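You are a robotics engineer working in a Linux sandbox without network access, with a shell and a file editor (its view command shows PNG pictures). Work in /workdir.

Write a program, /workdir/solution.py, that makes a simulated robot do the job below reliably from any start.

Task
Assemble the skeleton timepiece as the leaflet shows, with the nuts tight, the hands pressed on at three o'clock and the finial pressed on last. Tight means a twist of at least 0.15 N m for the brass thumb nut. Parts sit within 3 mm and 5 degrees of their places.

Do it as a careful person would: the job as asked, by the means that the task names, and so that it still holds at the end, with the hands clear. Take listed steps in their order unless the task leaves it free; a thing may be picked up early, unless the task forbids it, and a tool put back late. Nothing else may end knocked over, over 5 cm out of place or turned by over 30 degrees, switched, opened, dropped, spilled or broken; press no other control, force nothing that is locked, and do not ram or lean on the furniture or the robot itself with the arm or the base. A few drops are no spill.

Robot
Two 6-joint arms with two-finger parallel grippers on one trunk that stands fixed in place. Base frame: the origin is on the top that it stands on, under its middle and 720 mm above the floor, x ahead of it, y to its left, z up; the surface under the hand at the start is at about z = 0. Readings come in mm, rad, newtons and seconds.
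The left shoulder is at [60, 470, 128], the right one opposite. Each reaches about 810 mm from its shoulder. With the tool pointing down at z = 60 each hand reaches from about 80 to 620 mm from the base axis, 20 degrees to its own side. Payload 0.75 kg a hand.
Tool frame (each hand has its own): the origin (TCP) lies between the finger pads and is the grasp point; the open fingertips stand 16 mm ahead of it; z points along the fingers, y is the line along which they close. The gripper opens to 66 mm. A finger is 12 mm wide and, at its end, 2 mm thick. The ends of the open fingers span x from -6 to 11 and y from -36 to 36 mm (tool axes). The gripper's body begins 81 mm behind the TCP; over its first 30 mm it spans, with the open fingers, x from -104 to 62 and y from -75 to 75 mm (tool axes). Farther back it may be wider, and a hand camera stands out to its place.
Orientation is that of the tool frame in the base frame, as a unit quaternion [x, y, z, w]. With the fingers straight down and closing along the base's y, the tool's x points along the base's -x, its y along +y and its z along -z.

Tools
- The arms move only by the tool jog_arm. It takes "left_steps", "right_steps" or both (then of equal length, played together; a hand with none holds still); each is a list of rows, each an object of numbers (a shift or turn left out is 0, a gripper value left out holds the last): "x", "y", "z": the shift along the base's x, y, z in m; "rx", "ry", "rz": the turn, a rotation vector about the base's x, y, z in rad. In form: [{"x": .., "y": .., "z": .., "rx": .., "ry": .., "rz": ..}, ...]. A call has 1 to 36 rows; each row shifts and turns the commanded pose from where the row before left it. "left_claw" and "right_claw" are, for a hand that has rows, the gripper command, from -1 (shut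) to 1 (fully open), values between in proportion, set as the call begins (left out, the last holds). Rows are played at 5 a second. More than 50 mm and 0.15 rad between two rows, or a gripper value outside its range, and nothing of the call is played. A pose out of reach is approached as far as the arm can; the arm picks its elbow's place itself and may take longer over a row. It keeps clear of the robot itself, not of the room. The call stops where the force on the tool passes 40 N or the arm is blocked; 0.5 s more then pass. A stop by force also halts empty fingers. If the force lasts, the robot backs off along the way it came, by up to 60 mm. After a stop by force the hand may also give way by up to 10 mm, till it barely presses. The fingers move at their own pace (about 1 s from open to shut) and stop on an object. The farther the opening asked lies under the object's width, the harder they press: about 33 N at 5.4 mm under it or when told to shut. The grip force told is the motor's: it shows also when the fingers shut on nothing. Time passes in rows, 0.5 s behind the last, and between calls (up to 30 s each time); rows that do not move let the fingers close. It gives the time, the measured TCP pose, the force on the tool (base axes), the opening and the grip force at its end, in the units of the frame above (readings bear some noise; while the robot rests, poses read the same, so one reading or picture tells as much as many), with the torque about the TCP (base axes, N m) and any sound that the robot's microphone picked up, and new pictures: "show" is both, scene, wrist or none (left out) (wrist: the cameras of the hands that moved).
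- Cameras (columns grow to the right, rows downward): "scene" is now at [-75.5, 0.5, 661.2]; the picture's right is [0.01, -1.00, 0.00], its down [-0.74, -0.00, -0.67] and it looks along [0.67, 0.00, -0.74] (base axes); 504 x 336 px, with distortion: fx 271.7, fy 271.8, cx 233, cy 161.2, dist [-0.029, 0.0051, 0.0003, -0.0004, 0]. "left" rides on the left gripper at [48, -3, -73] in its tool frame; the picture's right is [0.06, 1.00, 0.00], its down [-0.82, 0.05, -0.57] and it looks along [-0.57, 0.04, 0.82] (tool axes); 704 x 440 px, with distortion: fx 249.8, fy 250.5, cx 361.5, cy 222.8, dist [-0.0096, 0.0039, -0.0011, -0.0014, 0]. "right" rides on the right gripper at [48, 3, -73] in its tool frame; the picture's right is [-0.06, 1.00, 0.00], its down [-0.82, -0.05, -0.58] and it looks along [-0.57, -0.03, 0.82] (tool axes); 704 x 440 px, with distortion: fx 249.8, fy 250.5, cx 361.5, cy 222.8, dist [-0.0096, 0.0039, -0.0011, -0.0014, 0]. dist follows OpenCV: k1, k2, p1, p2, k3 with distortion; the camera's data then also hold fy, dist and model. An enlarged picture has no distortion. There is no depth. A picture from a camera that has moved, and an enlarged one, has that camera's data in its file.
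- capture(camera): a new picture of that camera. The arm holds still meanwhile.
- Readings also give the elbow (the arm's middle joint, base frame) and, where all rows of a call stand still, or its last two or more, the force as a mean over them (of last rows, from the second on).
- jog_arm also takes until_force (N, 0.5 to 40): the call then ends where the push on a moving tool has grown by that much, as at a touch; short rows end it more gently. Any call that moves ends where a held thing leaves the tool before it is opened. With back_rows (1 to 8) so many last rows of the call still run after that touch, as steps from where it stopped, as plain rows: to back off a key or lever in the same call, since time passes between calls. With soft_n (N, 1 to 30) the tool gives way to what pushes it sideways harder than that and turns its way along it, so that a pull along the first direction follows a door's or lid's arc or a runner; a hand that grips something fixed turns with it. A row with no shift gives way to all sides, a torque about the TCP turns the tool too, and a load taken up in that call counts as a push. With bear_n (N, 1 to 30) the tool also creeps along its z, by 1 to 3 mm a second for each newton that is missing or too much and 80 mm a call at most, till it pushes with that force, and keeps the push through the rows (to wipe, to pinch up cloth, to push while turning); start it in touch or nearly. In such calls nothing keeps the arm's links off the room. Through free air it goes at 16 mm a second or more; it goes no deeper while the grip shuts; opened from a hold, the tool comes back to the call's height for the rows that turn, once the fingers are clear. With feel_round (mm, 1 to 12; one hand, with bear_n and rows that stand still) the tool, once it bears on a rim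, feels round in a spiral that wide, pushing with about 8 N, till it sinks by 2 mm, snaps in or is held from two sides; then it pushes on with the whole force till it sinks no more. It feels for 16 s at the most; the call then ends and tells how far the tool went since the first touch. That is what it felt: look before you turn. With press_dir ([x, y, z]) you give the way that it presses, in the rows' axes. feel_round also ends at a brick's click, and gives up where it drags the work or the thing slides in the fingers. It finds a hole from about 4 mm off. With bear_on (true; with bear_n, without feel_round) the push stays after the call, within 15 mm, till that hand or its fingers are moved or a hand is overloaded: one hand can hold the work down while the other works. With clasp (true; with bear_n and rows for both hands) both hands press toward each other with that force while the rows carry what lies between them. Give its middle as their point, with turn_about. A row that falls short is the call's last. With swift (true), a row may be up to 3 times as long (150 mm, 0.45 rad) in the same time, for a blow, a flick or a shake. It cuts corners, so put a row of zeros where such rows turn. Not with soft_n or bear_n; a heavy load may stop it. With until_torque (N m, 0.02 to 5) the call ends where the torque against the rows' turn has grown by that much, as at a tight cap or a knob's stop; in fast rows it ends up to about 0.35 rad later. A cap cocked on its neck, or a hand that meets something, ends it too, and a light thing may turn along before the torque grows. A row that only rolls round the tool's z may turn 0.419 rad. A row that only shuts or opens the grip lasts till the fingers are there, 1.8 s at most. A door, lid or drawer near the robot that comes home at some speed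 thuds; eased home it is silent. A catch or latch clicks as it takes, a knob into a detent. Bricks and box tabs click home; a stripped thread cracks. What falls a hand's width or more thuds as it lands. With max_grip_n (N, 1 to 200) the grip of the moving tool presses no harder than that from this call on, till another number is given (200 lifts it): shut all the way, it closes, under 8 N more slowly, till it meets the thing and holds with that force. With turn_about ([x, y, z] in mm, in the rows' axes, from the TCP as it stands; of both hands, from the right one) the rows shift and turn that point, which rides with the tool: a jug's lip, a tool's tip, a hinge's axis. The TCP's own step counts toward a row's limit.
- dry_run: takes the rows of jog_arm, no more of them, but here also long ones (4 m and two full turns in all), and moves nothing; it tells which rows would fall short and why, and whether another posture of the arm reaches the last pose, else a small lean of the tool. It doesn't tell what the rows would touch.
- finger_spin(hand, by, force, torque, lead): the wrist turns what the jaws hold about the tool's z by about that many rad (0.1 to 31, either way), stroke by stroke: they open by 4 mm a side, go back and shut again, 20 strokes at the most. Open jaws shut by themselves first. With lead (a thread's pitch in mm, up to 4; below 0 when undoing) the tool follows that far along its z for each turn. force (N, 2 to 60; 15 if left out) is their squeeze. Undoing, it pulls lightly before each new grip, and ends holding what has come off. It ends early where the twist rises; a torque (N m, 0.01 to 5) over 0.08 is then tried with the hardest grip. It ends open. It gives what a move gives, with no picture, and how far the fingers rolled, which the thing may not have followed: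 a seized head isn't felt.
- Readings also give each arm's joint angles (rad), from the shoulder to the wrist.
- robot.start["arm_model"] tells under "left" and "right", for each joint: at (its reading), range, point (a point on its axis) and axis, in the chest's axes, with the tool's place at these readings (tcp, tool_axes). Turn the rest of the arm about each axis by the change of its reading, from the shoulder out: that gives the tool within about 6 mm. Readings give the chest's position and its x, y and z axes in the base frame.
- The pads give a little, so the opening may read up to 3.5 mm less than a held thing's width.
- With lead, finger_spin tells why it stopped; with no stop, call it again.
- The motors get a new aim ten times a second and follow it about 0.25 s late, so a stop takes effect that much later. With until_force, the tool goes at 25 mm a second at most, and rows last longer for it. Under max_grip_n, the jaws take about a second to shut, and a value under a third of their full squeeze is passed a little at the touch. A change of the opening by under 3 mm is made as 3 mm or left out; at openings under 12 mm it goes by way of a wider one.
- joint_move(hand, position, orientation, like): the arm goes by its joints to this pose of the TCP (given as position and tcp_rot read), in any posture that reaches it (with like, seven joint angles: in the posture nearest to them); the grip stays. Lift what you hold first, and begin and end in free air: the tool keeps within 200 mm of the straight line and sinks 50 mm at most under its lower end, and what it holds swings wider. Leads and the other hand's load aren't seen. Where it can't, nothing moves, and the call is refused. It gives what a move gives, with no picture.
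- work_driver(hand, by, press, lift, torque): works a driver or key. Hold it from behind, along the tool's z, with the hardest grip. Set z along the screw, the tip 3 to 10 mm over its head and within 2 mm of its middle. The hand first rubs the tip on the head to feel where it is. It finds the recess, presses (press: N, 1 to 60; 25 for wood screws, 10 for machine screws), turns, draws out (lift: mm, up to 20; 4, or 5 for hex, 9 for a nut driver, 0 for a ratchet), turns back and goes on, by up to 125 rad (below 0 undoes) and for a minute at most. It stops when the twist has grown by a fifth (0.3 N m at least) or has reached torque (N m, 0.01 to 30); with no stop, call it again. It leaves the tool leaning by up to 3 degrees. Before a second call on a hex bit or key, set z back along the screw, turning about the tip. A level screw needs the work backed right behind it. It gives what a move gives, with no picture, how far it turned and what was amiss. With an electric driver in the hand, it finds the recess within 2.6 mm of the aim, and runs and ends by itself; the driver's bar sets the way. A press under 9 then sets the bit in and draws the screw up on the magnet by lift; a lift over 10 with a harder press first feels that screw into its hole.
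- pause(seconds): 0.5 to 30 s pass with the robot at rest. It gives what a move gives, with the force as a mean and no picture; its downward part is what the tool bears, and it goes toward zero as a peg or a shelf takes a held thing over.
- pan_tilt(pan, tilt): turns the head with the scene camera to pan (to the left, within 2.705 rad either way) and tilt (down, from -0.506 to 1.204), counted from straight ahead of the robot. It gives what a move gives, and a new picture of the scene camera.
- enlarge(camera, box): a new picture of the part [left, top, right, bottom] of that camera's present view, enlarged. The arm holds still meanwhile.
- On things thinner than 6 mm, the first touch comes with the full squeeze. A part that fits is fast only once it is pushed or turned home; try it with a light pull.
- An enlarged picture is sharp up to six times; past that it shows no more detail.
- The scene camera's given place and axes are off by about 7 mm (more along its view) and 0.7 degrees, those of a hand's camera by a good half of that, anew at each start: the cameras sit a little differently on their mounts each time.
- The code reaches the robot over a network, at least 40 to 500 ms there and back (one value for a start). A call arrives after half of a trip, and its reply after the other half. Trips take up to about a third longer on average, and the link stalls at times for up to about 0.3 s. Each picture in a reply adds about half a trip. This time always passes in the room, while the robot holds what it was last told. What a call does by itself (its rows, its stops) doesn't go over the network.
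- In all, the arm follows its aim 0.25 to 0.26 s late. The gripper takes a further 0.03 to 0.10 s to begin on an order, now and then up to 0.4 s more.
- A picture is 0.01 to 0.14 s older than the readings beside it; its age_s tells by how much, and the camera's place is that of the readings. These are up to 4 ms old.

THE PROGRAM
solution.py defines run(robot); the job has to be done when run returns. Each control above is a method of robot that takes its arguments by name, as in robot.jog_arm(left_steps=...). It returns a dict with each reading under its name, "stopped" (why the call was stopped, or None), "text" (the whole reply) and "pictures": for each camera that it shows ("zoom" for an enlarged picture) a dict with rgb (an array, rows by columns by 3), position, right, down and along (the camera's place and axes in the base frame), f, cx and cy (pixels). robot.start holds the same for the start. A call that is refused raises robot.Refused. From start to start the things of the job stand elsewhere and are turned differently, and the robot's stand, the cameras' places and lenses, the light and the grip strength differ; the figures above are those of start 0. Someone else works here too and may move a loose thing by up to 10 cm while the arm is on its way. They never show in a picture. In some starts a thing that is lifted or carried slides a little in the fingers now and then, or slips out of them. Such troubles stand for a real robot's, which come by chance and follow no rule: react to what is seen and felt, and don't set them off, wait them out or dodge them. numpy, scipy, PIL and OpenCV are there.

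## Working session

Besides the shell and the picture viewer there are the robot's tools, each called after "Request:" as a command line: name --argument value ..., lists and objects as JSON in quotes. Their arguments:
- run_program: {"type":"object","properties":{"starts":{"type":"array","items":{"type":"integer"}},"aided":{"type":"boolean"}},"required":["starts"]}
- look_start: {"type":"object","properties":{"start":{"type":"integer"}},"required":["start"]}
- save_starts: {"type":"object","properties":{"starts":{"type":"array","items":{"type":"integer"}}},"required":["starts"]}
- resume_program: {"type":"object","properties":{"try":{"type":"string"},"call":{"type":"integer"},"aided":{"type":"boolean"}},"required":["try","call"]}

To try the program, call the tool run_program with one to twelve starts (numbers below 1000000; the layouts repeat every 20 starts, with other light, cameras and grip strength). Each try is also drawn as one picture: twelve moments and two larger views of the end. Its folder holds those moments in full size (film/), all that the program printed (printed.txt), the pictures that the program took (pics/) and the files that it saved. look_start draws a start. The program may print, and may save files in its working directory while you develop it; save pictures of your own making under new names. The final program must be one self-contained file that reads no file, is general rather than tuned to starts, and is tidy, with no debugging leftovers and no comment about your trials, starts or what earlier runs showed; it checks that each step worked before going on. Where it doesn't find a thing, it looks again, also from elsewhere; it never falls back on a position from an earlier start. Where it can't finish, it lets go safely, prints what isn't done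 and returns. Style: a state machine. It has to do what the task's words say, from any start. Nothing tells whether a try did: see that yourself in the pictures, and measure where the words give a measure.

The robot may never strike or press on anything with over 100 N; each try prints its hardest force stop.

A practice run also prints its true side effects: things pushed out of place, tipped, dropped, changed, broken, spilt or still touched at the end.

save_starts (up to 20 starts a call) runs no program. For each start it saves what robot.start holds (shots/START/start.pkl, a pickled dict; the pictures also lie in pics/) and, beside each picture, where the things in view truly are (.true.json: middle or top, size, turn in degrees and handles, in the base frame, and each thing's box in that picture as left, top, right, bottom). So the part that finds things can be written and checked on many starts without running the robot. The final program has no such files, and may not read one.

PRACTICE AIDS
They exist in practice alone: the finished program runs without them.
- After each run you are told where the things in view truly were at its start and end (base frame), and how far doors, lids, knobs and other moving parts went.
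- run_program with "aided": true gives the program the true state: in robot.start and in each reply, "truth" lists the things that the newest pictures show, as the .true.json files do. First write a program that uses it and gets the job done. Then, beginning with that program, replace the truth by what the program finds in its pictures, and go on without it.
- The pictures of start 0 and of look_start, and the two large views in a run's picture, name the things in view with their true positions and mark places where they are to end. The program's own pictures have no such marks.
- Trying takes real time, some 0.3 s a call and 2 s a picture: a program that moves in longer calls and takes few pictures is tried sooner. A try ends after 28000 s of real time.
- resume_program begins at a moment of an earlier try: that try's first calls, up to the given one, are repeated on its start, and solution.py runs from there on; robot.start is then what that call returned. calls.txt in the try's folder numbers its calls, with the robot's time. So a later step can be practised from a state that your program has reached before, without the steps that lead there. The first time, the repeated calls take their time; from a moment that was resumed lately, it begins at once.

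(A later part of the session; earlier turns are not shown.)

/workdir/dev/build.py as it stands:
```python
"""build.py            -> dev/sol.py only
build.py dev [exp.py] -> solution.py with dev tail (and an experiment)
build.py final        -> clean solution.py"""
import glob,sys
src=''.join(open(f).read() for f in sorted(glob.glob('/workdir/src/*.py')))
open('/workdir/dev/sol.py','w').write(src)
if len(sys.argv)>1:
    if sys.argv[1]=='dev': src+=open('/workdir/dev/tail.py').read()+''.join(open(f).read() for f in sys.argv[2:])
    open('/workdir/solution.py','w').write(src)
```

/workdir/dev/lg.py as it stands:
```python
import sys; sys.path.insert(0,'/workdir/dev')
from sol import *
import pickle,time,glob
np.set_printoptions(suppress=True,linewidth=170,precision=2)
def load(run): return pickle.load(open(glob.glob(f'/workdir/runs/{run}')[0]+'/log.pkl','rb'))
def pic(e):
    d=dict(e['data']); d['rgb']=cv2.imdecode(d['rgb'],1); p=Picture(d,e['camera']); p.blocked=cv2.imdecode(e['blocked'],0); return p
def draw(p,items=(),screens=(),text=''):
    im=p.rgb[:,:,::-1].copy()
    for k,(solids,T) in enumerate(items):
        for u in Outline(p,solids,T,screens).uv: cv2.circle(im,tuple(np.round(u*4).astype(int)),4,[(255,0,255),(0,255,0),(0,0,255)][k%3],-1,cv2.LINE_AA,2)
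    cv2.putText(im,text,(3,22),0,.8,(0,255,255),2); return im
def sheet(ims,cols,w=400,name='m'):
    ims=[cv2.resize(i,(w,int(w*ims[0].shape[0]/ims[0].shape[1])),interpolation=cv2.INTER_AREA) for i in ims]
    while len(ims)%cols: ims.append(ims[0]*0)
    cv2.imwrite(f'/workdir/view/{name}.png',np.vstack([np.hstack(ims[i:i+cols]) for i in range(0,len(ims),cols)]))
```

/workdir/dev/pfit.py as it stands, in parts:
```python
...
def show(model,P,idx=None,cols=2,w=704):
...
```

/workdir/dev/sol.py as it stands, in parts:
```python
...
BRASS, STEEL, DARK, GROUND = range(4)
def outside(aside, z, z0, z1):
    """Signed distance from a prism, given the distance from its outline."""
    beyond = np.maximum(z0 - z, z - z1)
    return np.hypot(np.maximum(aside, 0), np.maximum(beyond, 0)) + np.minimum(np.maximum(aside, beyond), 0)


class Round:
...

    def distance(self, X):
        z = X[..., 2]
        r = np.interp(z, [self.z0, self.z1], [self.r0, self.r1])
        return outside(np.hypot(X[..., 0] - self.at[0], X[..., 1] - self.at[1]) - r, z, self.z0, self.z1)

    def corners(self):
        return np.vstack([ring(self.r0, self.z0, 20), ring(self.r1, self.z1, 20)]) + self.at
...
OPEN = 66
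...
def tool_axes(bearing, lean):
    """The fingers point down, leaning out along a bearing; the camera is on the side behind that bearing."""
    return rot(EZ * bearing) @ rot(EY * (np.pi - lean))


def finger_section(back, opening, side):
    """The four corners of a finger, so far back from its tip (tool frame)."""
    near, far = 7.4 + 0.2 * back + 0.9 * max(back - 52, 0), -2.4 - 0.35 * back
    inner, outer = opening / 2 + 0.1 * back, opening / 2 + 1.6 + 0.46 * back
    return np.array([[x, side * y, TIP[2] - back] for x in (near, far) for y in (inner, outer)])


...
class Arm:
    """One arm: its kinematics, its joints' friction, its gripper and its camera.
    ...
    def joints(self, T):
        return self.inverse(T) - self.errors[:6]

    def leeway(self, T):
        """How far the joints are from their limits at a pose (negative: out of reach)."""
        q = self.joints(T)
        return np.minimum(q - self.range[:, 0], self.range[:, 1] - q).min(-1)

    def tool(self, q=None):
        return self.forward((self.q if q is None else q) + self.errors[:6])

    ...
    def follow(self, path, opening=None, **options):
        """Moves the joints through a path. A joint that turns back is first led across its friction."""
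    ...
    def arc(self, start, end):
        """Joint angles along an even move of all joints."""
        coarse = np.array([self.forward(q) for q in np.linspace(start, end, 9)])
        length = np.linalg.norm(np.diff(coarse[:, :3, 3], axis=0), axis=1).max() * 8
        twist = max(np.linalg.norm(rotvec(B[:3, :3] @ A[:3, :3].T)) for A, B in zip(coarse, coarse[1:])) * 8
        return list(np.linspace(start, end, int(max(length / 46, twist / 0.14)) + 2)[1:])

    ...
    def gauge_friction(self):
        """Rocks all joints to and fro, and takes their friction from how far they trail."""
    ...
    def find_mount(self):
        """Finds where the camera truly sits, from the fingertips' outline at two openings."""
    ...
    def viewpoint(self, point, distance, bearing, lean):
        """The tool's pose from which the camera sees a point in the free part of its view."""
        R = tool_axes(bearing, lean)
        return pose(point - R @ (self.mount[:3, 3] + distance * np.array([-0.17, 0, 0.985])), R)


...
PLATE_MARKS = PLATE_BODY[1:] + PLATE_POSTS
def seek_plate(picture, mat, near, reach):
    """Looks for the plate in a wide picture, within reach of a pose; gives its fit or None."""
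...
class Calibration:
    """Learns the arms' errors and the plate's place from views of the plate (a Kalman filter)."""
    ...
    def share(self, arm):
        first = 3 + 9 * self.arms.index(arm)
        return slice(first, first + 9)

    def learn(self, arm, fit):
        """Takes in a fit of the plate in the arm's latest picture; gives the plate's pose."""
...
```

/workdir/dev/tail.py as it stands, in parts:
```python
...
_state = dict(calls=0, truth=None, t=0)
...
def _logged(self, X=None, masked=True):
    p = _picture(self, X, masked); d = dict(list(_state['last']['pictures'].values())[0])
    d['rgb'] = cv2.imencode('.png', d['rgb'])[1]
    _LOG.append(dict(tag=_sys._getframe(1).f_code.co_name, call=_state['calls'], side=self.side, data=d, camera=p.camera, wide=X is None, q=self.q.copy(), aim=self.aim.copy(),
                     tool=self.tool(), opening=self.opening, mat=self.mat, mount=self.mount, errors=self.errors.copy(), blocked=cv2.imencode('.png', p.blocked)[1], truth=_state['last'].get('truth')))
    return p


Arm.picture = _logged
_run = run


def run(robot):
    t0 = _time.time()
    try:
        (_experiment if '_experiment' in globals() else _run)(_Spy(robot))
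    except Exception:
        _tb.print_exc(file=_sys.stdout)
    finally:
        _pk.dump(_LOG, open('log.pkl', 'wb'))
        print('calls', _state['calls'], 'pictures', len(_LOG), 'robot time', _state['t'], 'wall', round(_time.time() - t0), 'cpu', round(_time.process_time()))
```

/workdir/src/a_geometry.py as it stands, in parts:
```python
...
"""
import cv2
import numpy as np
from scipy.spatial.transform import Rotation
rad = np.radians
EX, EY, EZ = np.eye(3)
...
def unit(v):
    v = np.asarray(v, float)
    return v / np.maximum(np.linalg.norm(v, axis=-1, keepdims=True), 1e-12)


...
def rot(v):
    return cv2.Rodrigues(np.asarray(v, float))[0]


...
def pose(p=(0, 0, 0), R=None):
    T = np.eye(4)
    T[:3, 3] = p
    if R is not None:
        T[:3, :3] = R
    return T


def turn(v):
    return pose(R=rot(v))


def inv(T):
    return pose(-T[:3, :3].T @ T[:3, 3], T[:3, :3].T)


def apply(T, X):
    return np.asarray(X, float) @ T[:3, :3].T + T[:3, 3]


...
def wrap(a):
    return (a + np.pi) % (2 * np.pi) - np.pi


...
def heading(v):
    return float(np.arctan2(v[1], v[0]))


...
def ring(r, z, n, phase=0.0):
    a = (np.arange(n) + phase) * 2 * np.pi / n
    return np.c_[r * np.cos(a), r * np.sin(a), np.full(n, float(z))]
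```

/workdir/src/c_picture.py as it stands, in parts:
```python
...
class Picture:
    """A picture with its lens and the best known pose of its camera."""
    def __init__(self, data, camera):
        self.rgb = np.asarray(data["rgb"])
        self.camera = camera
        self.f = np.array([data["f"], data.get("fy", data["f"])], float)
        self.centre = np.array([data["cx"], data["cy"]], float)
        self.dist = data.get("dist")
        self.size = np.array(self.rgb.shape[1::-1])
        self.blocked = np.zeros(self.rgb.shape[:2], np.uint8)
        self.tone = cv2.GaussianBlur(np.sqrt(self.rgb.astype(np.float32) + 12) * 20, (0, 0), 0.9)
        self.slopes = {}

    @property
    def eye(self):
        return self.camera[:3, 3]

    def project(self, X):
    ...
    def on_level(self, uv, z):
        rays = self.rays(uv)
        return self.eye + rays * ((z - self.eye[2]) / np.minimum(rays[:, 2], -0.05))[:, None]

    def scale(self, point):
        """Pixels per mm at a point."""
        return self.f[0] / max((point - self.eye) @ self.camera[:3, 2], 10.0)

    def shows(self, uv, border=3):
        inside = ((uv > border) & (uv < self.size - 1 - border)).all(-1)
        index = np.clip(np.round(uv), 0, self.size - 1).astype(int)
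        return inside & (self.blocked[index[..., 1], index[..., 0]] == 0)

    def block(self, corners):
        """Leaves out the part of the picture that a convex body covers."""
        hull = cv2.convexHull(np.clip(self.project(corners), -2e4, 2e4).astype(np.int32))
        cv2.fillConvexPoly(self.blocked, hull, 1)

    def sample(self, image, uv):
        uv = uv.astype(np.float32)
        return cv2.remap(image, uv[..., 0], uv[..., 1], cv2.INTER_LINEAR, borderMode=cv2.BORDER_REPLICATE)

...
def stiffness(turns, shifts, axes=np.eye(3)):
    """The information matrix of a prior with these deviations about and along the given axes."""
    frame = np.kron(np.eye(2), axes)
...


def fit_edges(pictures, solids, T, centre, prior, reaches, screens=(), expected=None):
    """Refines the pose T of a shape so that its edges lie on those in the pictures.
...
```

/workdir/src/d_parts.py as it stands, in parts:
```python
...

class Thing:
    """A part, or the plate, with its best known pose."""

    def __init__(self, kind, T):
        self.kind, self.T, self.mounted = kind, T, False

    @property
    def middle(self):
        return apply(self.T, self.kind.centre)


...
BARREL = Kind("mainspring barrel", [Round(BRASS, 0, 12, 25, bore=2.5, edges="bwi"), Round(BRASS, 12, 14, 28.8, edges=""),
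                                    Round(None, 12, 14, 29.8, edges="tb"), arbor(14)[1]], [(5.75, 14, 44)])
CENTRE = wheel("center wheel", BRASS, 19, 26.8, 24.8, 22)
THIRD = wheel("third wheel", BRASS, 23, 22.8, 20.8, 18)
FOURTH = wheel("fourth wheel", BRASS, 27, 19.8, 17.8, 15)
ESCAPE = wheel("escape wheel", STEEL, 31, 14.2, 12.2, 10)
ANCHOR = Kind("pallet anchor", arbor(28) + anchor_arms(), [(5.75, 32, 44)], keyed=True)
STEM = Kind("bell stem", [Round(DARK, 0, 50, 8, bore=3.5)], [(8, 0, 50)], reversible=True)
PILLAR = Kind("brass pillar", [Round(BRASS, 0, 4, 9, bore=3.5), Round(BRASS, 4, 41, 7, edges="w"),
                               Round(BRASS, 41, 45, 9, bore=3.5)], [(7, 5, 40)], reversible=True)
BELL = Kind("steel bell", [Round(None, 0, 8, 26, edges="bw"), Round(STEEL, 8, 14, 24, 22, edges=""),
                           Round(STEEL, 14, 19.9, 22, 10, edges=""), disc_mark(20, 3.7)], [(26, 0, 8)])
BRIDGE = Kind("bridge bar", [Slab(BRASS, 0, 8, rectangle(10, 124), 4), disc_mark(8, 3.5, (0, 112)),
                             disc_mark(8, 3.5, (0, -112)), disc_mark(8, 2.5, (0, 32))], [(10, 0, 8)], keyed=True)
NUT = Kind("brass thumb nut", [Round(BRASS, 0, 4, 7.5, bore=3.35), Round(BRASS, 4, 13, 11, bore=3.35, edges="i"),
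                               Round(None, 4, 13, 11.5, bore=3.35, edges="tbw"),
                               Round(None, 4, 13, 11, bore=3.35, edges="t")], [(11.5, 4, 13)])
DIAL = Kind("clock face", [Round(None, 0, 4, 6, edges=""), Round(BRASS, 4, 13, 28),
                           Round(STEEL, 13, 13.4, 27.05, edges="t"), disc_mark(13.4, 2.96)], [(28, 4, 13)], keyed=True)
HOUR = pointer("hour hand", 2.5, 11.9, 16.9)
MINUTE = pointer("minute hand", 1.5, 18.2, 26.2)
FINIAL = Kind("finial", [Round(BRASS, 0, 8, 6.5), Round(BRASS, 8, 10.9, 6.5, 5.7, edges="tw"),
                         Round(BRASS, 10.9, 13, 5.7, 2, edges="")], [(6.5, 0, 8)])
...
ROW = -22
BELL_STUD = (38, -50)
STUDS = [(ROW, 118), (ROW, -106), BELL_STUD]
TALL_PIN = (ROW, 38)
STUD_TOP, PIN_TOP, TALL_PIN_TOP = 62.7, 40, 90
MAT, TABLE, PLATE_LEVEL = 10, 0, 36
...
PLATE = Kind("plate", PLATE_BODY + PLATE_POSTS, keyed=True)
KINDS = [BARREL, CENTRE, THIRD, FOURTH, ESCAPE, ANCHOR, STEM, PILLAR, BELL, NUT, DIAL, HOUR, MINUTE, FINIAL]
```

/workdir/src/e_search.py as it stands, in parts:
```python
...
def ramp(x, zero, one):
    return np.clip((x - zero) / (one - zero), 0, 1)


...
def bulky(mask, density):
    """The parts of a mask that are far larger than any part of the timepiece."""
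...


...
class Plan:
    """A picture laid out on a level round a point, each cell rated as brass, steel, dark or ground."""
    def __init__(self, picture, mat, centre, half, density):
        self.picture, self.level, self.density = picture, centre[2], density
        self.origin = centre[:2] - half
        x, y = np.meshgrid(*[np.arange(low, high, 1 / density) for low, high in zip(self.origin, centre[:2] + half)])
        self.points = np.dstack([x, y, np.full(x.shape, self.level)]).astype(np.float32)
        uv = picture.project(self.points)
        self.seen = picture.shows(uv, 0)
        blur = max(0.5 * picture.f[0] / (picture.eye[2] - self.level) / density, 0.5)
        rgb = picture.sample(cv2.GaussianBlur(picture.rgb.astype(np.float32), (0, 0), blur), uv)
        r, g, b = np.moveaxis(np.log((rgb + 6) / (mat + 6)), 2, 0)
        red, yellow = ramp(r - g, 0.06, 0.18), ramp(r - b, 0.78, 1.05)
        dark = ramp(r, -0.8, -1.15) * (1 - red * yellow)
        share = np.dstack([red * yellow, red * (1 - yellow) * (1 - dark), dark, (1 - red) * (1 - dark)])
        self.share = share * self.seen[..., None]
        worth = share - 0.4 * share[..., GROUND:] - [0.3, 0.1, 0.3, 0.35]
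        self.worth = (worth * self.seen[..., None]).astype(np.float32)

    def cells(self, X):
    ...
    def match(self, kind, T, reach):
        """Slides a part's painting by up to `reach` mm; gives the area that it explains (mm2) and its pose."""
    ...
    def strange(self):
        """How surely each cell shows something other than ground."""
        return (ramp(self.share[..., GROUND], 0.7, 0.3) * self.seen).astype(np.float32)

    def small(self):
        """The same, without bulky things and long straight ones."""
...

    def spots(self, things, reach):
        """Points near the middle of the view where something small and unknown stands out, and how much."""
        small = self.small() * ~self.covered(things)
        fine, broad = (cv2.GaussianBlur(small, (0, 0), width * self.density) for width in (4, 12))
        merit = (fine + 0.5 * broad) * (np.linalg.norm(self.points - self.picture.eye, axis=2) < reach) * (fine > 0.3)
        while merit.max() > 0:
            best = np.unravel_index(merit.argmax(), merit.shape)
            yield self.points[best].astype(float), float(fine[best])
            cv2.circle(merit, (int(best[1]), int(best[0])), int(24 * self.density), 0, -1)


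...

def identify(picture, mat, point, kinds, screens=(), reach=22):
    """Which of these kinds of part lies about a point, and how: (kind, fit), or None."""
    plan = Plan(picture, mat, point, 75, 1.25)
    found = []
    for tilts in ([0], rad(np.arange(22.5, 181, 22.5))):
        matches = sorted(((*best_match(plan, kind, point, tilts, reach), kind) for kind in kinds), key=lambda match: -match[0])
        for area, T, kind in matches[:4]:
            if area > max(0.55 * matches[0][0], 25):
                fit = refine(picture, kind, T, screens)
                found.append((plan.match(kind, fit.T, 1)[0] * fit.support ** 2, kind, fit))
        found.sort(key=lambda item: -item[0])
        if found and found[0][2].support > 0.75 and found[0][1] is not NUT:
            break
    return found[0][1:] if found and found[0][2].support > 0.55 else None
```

View /workdir/view/m.png

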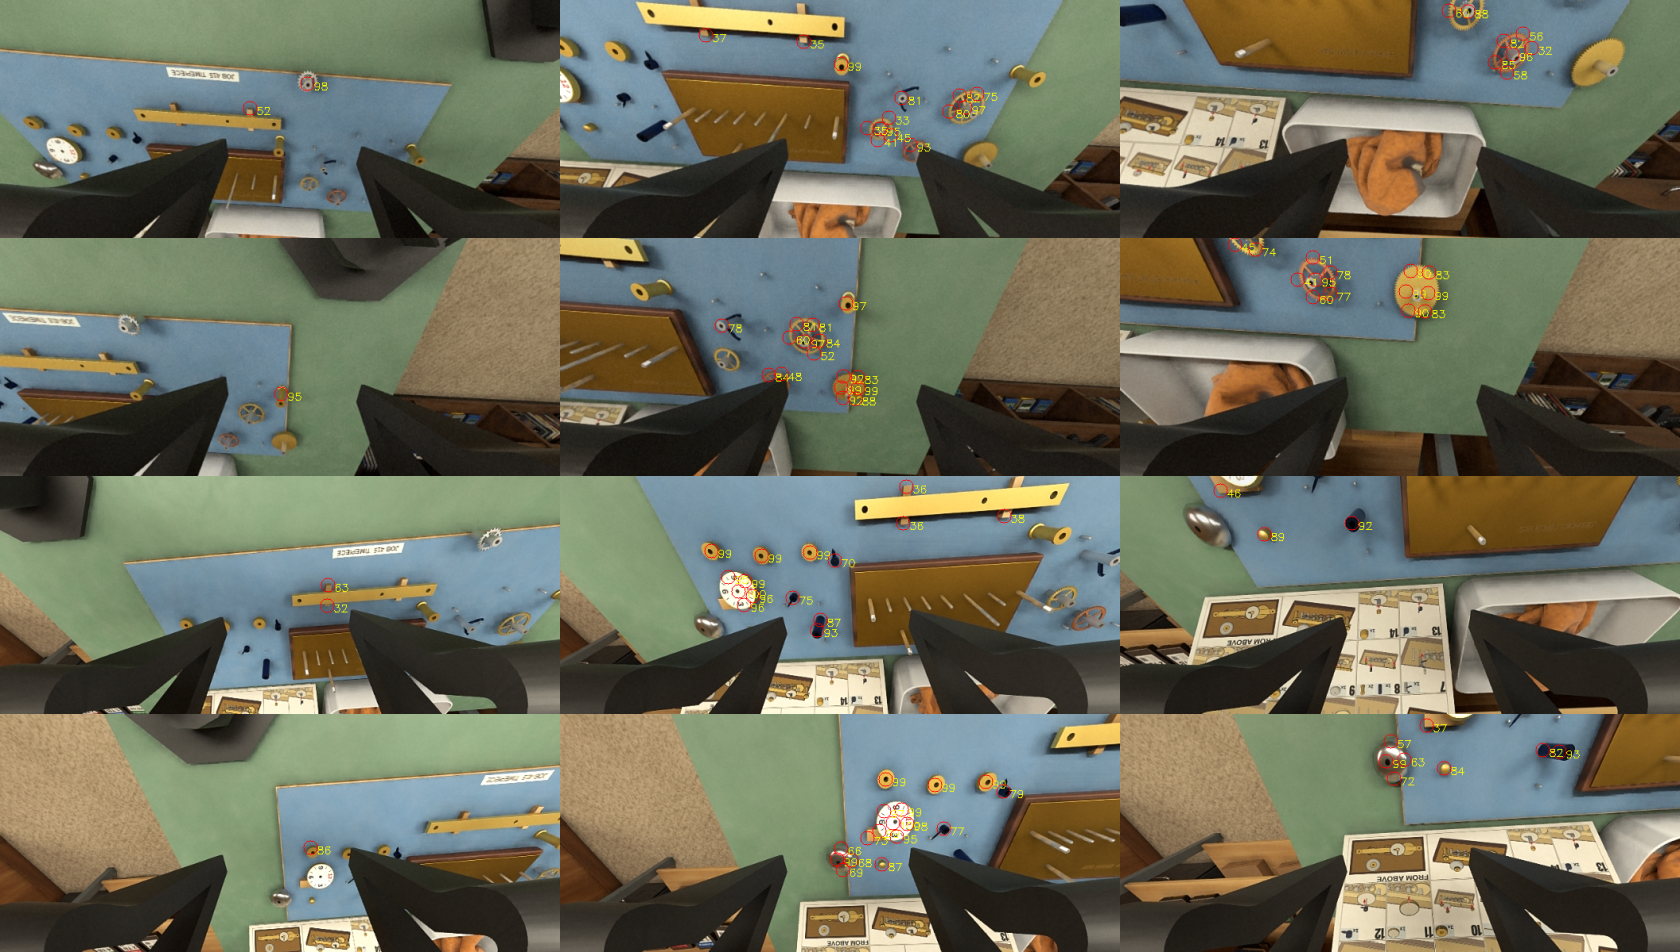

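```bash
cd /workdir; python - <<'E'
s=open('src/e_search.py').read()
s=s.replace('''        self.share = share * self.seen[..., None]
        worth = share - 0.4 * share[..., GROUND:] - [0.3, 0.1, 0.3, 0.35]
        self.worth = (worth * self.seen[..., None]).astype(np.float32)
''','''        self.ground = share[..., GROUND] * self.seen
        self.blue = (self.ground > 0.7) & (b - g > -0.25)
        self.worth = (share - 0.4 * share[..., GROUND:] - np.float32([0.3, 0.1, 0.3, 0.35])) * self.seen[..., None]
''').replace("np.log((rgb + 6) / (mat + 6))","np.log((rgb + 6) / np.float32(mat + 6))").replace("ramp(self.share[..., GROUND], 0.7, 0.3)","ramp(self.ground, 0.7, 0.3)")
s=s.replace('''    def spots(self, things, reach):''','''    def within(self, reach):
        return np.linalg.norm(self.points - self.picture.eye, axis=2) < reach

    def spots(self, things, reach):''').replace("(np.linalg.norm(self.points - self.picture.eye, axis=2) < reach) * (fine","self.within(reach) * (fine")
s=s.replace('''def identify(''','''def turn_dial(picture, T):
    """The dial's pose turned so that its x points at the red numeral, or None if that doesn't show."""
    X = np.stack([ring(r, DIAL.height, 240) for r in np.arange(13, 26.1, 0.5)])
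    uv = picture.project(apply(T, X))
    rgb = picture.sample(picture.rgb.astype(np.float32), uv) + 10
    red = np.log(rgb[..., 0] / rgb[..., 1])
    ink = ramp(red - np.median(red), 0.2, 0.45) * picture.shows(uv) * (rgb[..., 0] > 0.45 * np.median(rgb[..., 0]))
    toward = np.tensordot(ink, unit(X[..., :2]), 2)
    return T @ turn(EZ * heading(toward)) if np.linalg.norm(toward) > max(12, 0.7 * ink.sum()) else None


def identify(''')
s+='''def seek_bridge(picture, mat, near, reach, others):
    """Looks for the bridge in a wide picture; gives its fit or None."""
    plan, T = Plan(picture, mat, near[:3, 3], reach + 140, 0.4), near
    plan.worth[plan.covered(others)] = 0
    for reach, turns in (reach, np.arange(-1.56, 1.57, 0.06)), (8, np.arange(-0.04, 0.05, 0.01)):
        area, T = max((plan.match(BRIDGE, T @ turn(EZ * a), reach) for a in turns), key=lambda match: match[0])
    if area < 2000:
        return None
    return max((fit_edges([picture], BRIDGE.solids, T @ turn(EZ * a), BRIDGE.centre, stiffness(0.02, 8), (5, 4, 3, 2, 2))
                for a in (0, np.pi)), key=lambda fit: fit.support)


'''
open('src/e_search.py','w').write(s)
s=open('src/c_picture.py').read()
s=s.replace('''        self.tone = cv2.GaussianBlur(np.sqrt(self.rgb.astype(np.float32) + 12) * 20, (0, 0), 0.9)
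        self.slopes = {}
''','''        self.slopes = {}

    @cached_property
    def tone(self):
        return cv2.GaussianBlur(np.sqrt(self.rgb.astype(np.float32) + 12) * 20, (0, 0), 0.9)
''').replace('''    def block(self, corners):''','''    def covers(self, corners, point, margin):
        """Whether a point is seen within so many mm of a convex body."""
        hull = cv2.convexHull(self.project(corners).astype(np.float32))
        return cv2.pointPolygonTest(hull, tuple(self.project(point)), True) > -margin * self.scale(point)

    def block(self, corners):''')
open('src/c_picture.py','w').write(s)
s=open('src/a_geometry.py').read()
s=s.replace('import cv2\n','from functools import cached_property\n\nimport cv2\n')
open('src/a_geometry.py','w').write(s)
E
cat > src/h_scene.py <<'E'
# ------------------------------------------------------------------- scene

BENCH, BENCH_HALF, BENCH_DENSITY = np.array([400.0, 0, 12]), np.array([320, 560]), 0.7
CARRY_HEIGHT = 150


def bench_plan(picture, mat):
    return Plan(picture, mat, BENCH, BENCH_HALF, BENCH_DENSITY)


def signed_distance(mask):
    out, within = (cv2.distanceTransform(m.astype(np.uint8), cv2.DIST_L2, 5) for m in (~mask, mask))
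    return np.minimum(out, 1000) / BENCH_DENSITY - np.minimum(within, 1000) / BENCH_DENSITY


class Scene:
    """What is known to be on the bench: the plate, the parts, the mat, and low or bulky clutter."""

    def __init__(self):
        self.plate = Thing(PLATE, pose([400, 0, PLATE_LEVEL]))
        self.parts = []
        self.maps = None

    def things(self, without=None):
        return [thing for thing in [self.plate] + self.parts if thing is not without]

    def screens(self, point, reach, without=None):
        return [(thing.kind.solids, thing.T) for thing in self.things(without)
                if np.linalg.norm(thing.middle - point) < reach + thing.kind.radius]

    def map_clutter(self, views):
        """Marks what no view shows as ground and no known thing accounts for."""
        blue = ground = low = strange = False
        for picture, mat in views:
            plan = bench_plan(picture, mat)
            near, unknown = plan.within(430), ~plan.covered(self.things())
            blue, ground = blue | plan.blue & near, ground | (plan.ground > 0.7) & near
            low = low | (plan.small() > 0.5) & unknown & near
            strange = strange | (plan.strange() > 0.5) & unknown
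        blue = cv2.morphologyEx(blue.astype(np.uint8), cv2.MORPH_OPEN, np.ones((15, 15), np.uint8))
        mat = cv2.fillConvexPoly(np.zeros_like(blue), cv2.boxPoints(cv2.minAreaRect(cv2.findNonZero(blue))).astype(np.int32), 1)
        covered = np.zeros_like(blue)
        cv2.fillConvexPoly(covered, cv2.convexHull(self.cells(apply(self.plate.T, PLATE.corners))), 1)
        masks = mat > 0, low & ~ground, bulky(strange & ~ground & (covered == 0), BENCH_DENSITY)
        self.maps = np.dstack([signed_distance(mask) for mask in masks])

    @staticmethod
    def cells(X):
        cells = (np.clip(X[..., :2] - BENCH[:2], -BENCH_HALF, BENCH_HALF - 3) + BENCH_HALF) * BENCH_DENSITY
        return np.round(cells).astype(np.int32)

    def aside(self, X):
        """How far points are, seen from above, from the mat, from low clutter and from bulky things."""
        if self.maps is None:
            return np.zeros(len(X)), np.full(len(X), 100.0), 540 - X[:, 0]
        cells = self.cells(X)
        return self.maps[cells[:, 1], cells[:, 0]].T

    def distance(self, X, without=None):
        """How far each point is from everything (up to 25 mm). Clutter is given a cautious height."""
        flat = X.reshape(-1, 3)
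        z, (mat, low, bulk) = flat[:, 2], self.aside(flat)
        d = np.minimum.reduce([z - TABLE, outside(mat, z, -99, MAT), outside(low, z, -99, 24),
                               outside(bulk - 8, z, -99, 95 - np.minimum(bulk, 0))])
        for thing in self.things(without):
            corners = apply(thing.T, thing.kind.corners)
            near = np.flatnonzero(z < corners[:, 2].max() + 25)
            near = near[((flat[near, :2] > corners.min(0)[:2] - 25) & (flat[near, :2] < corners.max(0)[:2] + 25)).all(1)]
            d[near] = np.minimum(d[near], thing.kind.distance(apply(inv(thing.T), flat[near])))
        return np.minimum(d, 25).reshape(X.shape[:-1])


def hand_points(opening):
    """Points on the fingers and the gripper's body (tool frame), and the extra room that each needs."""
    points, room = [], []
    for back in (0, 3, 7, 12, 18, 25, 33, 42, 52, 62):
        for side in (-1, 1):
            a, b, c, d = finger_section(back, opening, side)
            rim = [a, b, c, d, (a + c) / 2, (b + d) / 2] + [(a + b) / 2, (c + d) / 2, (3 * b + d) / 4, (b + 3 * d) / 4] * (back > 20)
            points += rim
            room += [0.06 * back] * len(rim)
    body = [(x, y, -81) for x in np.linspace(-104, 62, 10) for y in np.linspace(-75, 75, 9)]
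    body += [(x, y, z) for z in (-100, -125) for x in (-104, 70) for y in np.linspace(-75, 75, 9)]
    body += [(x, y, -68) for x in (38, 62) for y in (-22, 0, 22)]
    return np.vstack([points, body]), np.r_[room, [9] * len(body)]


E
python - <<'E'
s=open('/workdir/src/d_parts.py').read()
s=s.replace('''

class Thing:''','''
    def distance(self, X):
        return np.minimum.reduce([solid.distance(X) for solid in self.solids])


class Thing:''')
s=s.replace('''KINDS = [BARREL, CENTRE, THIRD, FOURTH, ESCAPE, ANCHOR, STEM, PILLAR, BELL, NUT, DIAL, HOUR, MINUTE, FINIAL]
''','''KINDS = [BARREL, CENTRE, THIRD, FOURTH, ESCAPE, ANCHOR, STEM, PILLAR, BELL, NUT, DIAL, HOUR, MINUTE, FINIAL]


class Step:
    """One step of the leaflet: which part goes on which post, how high it sits, and which way it points."""

    def __init__(self, kind, post, top, height, yaw=0, fixing=None, mouth=0, bore=(0, 0)):
        self.kind, self.fixing = kind, fixing
        self.tip = np.array([*post, top], float)
        self.mouth = np.array([*bore, mouth], float)
        self.seat = pose([*post, height], rot(EZ * rad(yaw))) @ pose([-bore[0], -bore[1], 0])
        self.travel = top - height - mouth


LEAFLET = [
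    Step(BARREL, (ROW, 75), PIN_TOP, 0),
    Step(CENTRE, TALL_PIN, TALL_PIN_TOP, 0),
    Step(THIRD, (ROW, 4), PIN_TOP, 0),
    Step(FOURTH, (ROW, -26), PIN_TOP, 0),
    Step(ESCAPE, (ROW, -53), PIN_TOP, 0),
    Step(ANCHOR, (ROW, -80), PIN_TOP, 0),
    Step(STEM, BELL_STUD, STUD_TOP, 0),
    *[Step(PILLAR, post, STUD_TOP, 0) for post in STUDS[:2]],
    Step(BELL, BELL_STUD, STUD_TOP, 33, mouth=17),
    Step(BRIDGE, TALL_PIN, TALL_PIN_TOP, 45, bore=(0, 32)),
    *[Step(NUT, post, STUD_TOP, 53, fixing="screw") for post in STUDS],
    Step(DIAL, TALL_PIN, TALL_PIN_TOP, 53),
    Step(HOUR, TALL_PIN, TALL_PIN_TOP, 66.4, yaw=-90, fixing="press"),
    Step(MINUTE, TALL_PIN, TALL_PIN_TOP, 76.4, fixing="press"),
    Step(FINIAL, TALL_PIN, TALL_PIN_TOP, 86.4, fixing="press"),
]
''')
open('/workdir/src/d_parts.py','w').write(s)
E
cat > src/z_job.py <<'E'
# --------------------------------------------------------------------- job

class Job:
    def __init__(self, robot):
        self.arms = [Arm(robot, "left"), Arm(robot, "right")]
        self.calibration = Calibration(self.arms)
        self.scene = Scene()

    # Getting about

    def rest_pose(self, arm):
        point = arm.shoulder * [1, 0.85, 0] + [220, 0, 260]
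        return pose(point, tool_axes(arm.bearing(point), 0))

    def travel(self, arm, T):
        arm.follow(arm.arc(arm.q, arm.joints(T)))

    def take_turn(self, arm):
        """Sends the other arm to its rest."""
        for other in self.arms:
            if other is not arm and np.linalg.norm((other.tool() - self.rest_pose(other))[:3, 3]) > 40:
                self.travel(other, self.rest_pose(other))

    def view(self, arm, point, distance, bearing=0.0, lean=0.1):
        """Takes the camera to where it sees a point, as nearly in the wanted way as it can."""
        X, room = hand_points(OPEN)
        ways = [(abs(extra) + 0.3 * pull + farther / 150, farther, pull, extra)
                for extra in rad(np.arange(-10, 50, 5)) for pull in (0, 0.3, 0.6, 1) for farther in (0, 20, 45, 80)]
        for _, farther, pull, extra in sorted(ways):
            T = arm.viewpoint(point, distance + farther, bearing + pull * wrap(arm.bearing(point) - bearing), lean + extra)
            hand = apply(T, X)
            if arm.leeway(T) > 0.15 and hand[:, 2].min() > CARRY_HEIGHT and (self.scene.distance(hand) - room).min() > 10:
                self.take_turn(arm)
                self.travel(arm, T)
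                return True
        return False

    def nearest_arm(self, point):
        return min(self.arms, key=lambda arm: np.linalg.norm(arm.shoulder - point))

    # Looking

    def calibrate(self):
        plate = self.scene.plate
        for arm in self.arms:
            self.travel(arm, self.rest_pose(arm))
        for arm in self.arms:
            arm.find_mount()
            s = -arm.sign
            first = True
            for spot, distance, bearing, lean in (((0, 0), 330, 0, 10), ((0, 60), 230, -50, 15), ((0, 0), 250, -90, 40), ((0, -30), 200, -20, 35),
                                                  ((0, 60), 280, -150, 0), ((0, 40), 330, 40, 5), ((-20, 30), 170, -60, 25)):
                point = apply(plate.T, [spot[0], s * spot[1], 20])
                if not self.view(arm, point, distance, s * rad(bearing), rad(lean)):
                    print("no view", spot, distance, bearing)
                    continue
                fit = seek_plate(arm.picture(), arm.mat, plate.T, 150 if first else 40)
                if fit is None:
                    print("no plate")
                    continue
                first = False
                picture = arm.picture(apply(fit.T, PLATE.corners))
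                fit = fit_edges([picture], PLATE_MARKS, fit.T, np.zeros(3), stiffness(0.02, 5), (6, 4, 3, 2, 2))
                plate.T = self.calibration.learn(arm, fit)
            arm.gauge_friction()

    def missing(self):
        """The kinds of part of which fewer are known than the leaflet needs."""
        known = [part.kind for part in self.scene.parts]
        return [kind for kind in KINDS + [BRIDGE] if known.count(kind) < sum(step.kind is kind for step in LEAFLET)]

    def examine(self, point):
        """Takes a close look at a point, and notes the part that lies there, if any."""
        arm = self.nearest_arm(point)
        if not self.view(arm, point, 220):
            return
        picture = arm.picture(point + ring(52, 0, 8))
        found = identify(picture, arm.mat, point, KINDS, self.scene.screens(point, 60))
        if found:
            self.scene.parts.append(Thing(found[0], found[1].T))

    def survey(self):
        views, tried = [], []
        for arm in self.arms:
            spots = []
            for x, y in (200, 130), (350, 130), (500, 130), (500, 380), (350, 380), (200, 380):
                if not self.view(arm, np.array([x, -arm.sign * y, 20]), 330):
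                    continue
                picture = arm.picture()
                views.append((picture, arm.mat))
                if BRIDGE in self.missing():
                    fit = seek_bridge(picture, arm.mat, pose([x, -arm.sign * y, 20]), 200, self.scene.things())
                    if fit and fit.support > 0.6:
                        self.scene.parts.append(Thing(BRIDGE, fit.T))
                spots += [(picture, point, strength) for point, strength in bench_plan(picture, arm.mat).spots(self.scene.things(), 385)]
            for picture, point, strength in spots:
                point = picture.on_level(picture.project(point), 24)[0]
                known = any(picture.covers(apply(part.T, part.kind.corners), point, 4) for part in self.scene.parts)
                if strength > 0.6 and not known and all(np.linalg.norm(point - other) > 12 for other in tried):
                    tried.append(point)
                    self.examine(point)
        self.scene.map_clutter(views)
        print("missing", [kind.name for kind in self.missing()], "parts", len(self.scene.parts), "looks", len(tried))


def run(robot):
    job = Job(robot)
    job.calibrate()
    job.survey()
E
python - <<'E'
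s=open('/workdir/dev/tail.py').read()
s=s.replace("truth=_state['last'].get('truth')))","truth=_state['last'].get('truth'), X=X))")
s=s.replace('''_run = run
''','''_run = run
Arm.__getstate__ = lambda self: {k: v for k, v in self.__dict__.items() if k != 'robot'}
Picture.__getstate__ = lambda self: {**{k: v for k, v in self.__dict__.items() if k != 'tone'}, 'slopes': {}}
_BYNAME = {k.name: k for k in KINDS + [BRIDGE, PLATE]}


class _P(_pk.Pickler):
    def persistent_id(self, o):
        if isinstance(o, Kind): return 'K' + o.name
        if isinstance(o, Step): return 'S%d' % LEAFLET.index(o)
        if isinstance(o, Scene) and not getattr(self, 'top', 0): return None


class _U(_pk.Unpickler):
    def persistent_load(self, i): return _BYNAME[i[1:]] if i[0] == 'K' else LEAFLET[int(i[1:])]
    def find_class(self, m, n): return globals()[n] if n in globals() and isinstance(globals()[n], type) and not m.startswith('numpy') else super().find_class(m, n)


def _dump(o):
    """Plain-data copy of the job (classes by name), so that it pickles whatever the module is called."""
    memo = {}
    def go(o):
        if id(o) in memo: return memo[id(o)]
        if isinstance(o, Kind): return ('__K', o.name)
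        if isinstance(o, Step): return ('__S', LEAFLET.index(o))
        if isinstance(o, (list, tuple)): return type(o)(go(v) for v in o)
        if isinstance(o, dict): return {go(k): go(v) for k, v in o.items()}
        if type(o).__name__ in globals() and hasattr(o, '__dict__') and globals()[type(o).__name__] is type(o):
            d = memo[id(o)] = {'__class': type(o).__name__}
            d.update({k: go(v) for k, v in o.__dict__.items() if k not in ('robot', 'tone', 'slopes')})
            return d
        return o
    return go(o)


def _undump(o, robot):
    memo = {}
    def go(o):
        if id(o) in memo: return memo[id(o)]
        if isinstance(o, tuple) and len(o) == 2 and isinstance(o[0], str) and o[0] in ('__K', '__S'): return _BYNAME[o[1]] if o[0] == '__K' else LEAFLET[o[1]]
        if isinstance(o, (list, tuple)): return type(o)(go(v) for v in o)
        if isinstance(o, dict) and '__class' in o:
            x = memo[id(o)] = object.__new__(globals()[o['__class']])
            x.__dict__.update({k: go(v) for k, v in o.items() if k != '__class'})
            if isinstance(x, Arm): x.robot = robot
            if isinstance(x, Picture): x.slopes = {}
            return x
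        if isinstance(o, dict): return {go(k): go(v) for k, v in o.items()}
        return o
    return go(o)


def _snap(job, tag=''):
    import gzip
    with gzip.open('snap_%d.pkl' % _state['calls'], 'wb', 1) as f: _pk.dump(_dump(job), f)


def _resume(robot, run, call):
    import gzip
    _state['calls'] = call
    return _undump(_pk.load(gzip.open('/workdir/runs/%s/snap_%d.pkl' % (run, call))), robot)
''')
a=s.index("Arm.__getstate__"); b=s.index("_BYNAME =")
s=s[:a]+s[b:]
a=s.index("class _P("); b=s.index("def _dump")
s=s[:a]+s[b:]
open('/workdir/dev/tail.py','w').write(s)
E
cat > dev/e1.py <<'E'


def _experiment(robot):
    job = Job(robot)
    job.calibrate(); _snap(job); print('calibrated', _state['calls'])
    job.survey(); _snap(job)
E
python dev/build.py dev dev/e1.py; cat > dev/t3.py <<'E'
from lg import *
L=load('011_start9'); W=[e for e in L if e['wide']]
idx=[i for i,e in enumerate(W) if (i+1==len(W) or W[i+1]['call']-e['call']==2 or W[i+1]['side']!=e['side'])][-12:]
sc=Scene(); sc.plate.T=pose([418,0,36]); views=[(pic(W[i]),W[i]['mat']) for i in idx]
t=time.time()
f=seek_bridge(views[0][0],views[0][1],pose([200,130,20]),200,sc.things()); print(f.T,f.support,time.time()-t)
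sc.parts.append(Thing(BRIDGE,f.T)); sc.map_clutter(views); print(time.time()-t)
im=np.dstack([(sc.maps[...,i]<0)*v for i,v in enumerate((120,255,255))]).astype(np.uint8)
cv2.imwrite('/workdir/view/m.png',im.transpose(1,0,2))
print(sc.distance(apply(pose([300,200,150],tool_axes(0,0)),hand_points(30)[0])).shape)
p=views[1][0]; print(p.covers(apply(f.T,BRIDGE.corners),np.array([281.,0,24]),4))
t=time.time(); print(identify(views[1][0],views[1][1],np.array([400,230,24.]),KINDS),time.time()-t)
E
cd dev; python t3.py
```

```text
[[  1.    -0.01  -0.01 286.14]
 [  0.01   1.    -0.01  -0.91]
 [  0.01   0.01   1.    21.1 ]
 [  0.     0.     0.     1.  ]] 0.7532630723207121 0.5051901340484619
1.4850594997406006
(292,)
True
(<sol.Kind object at 0x7f341650b150>, <sol.Fit object at 0x7f3416521150>) 8.795061111450195
```

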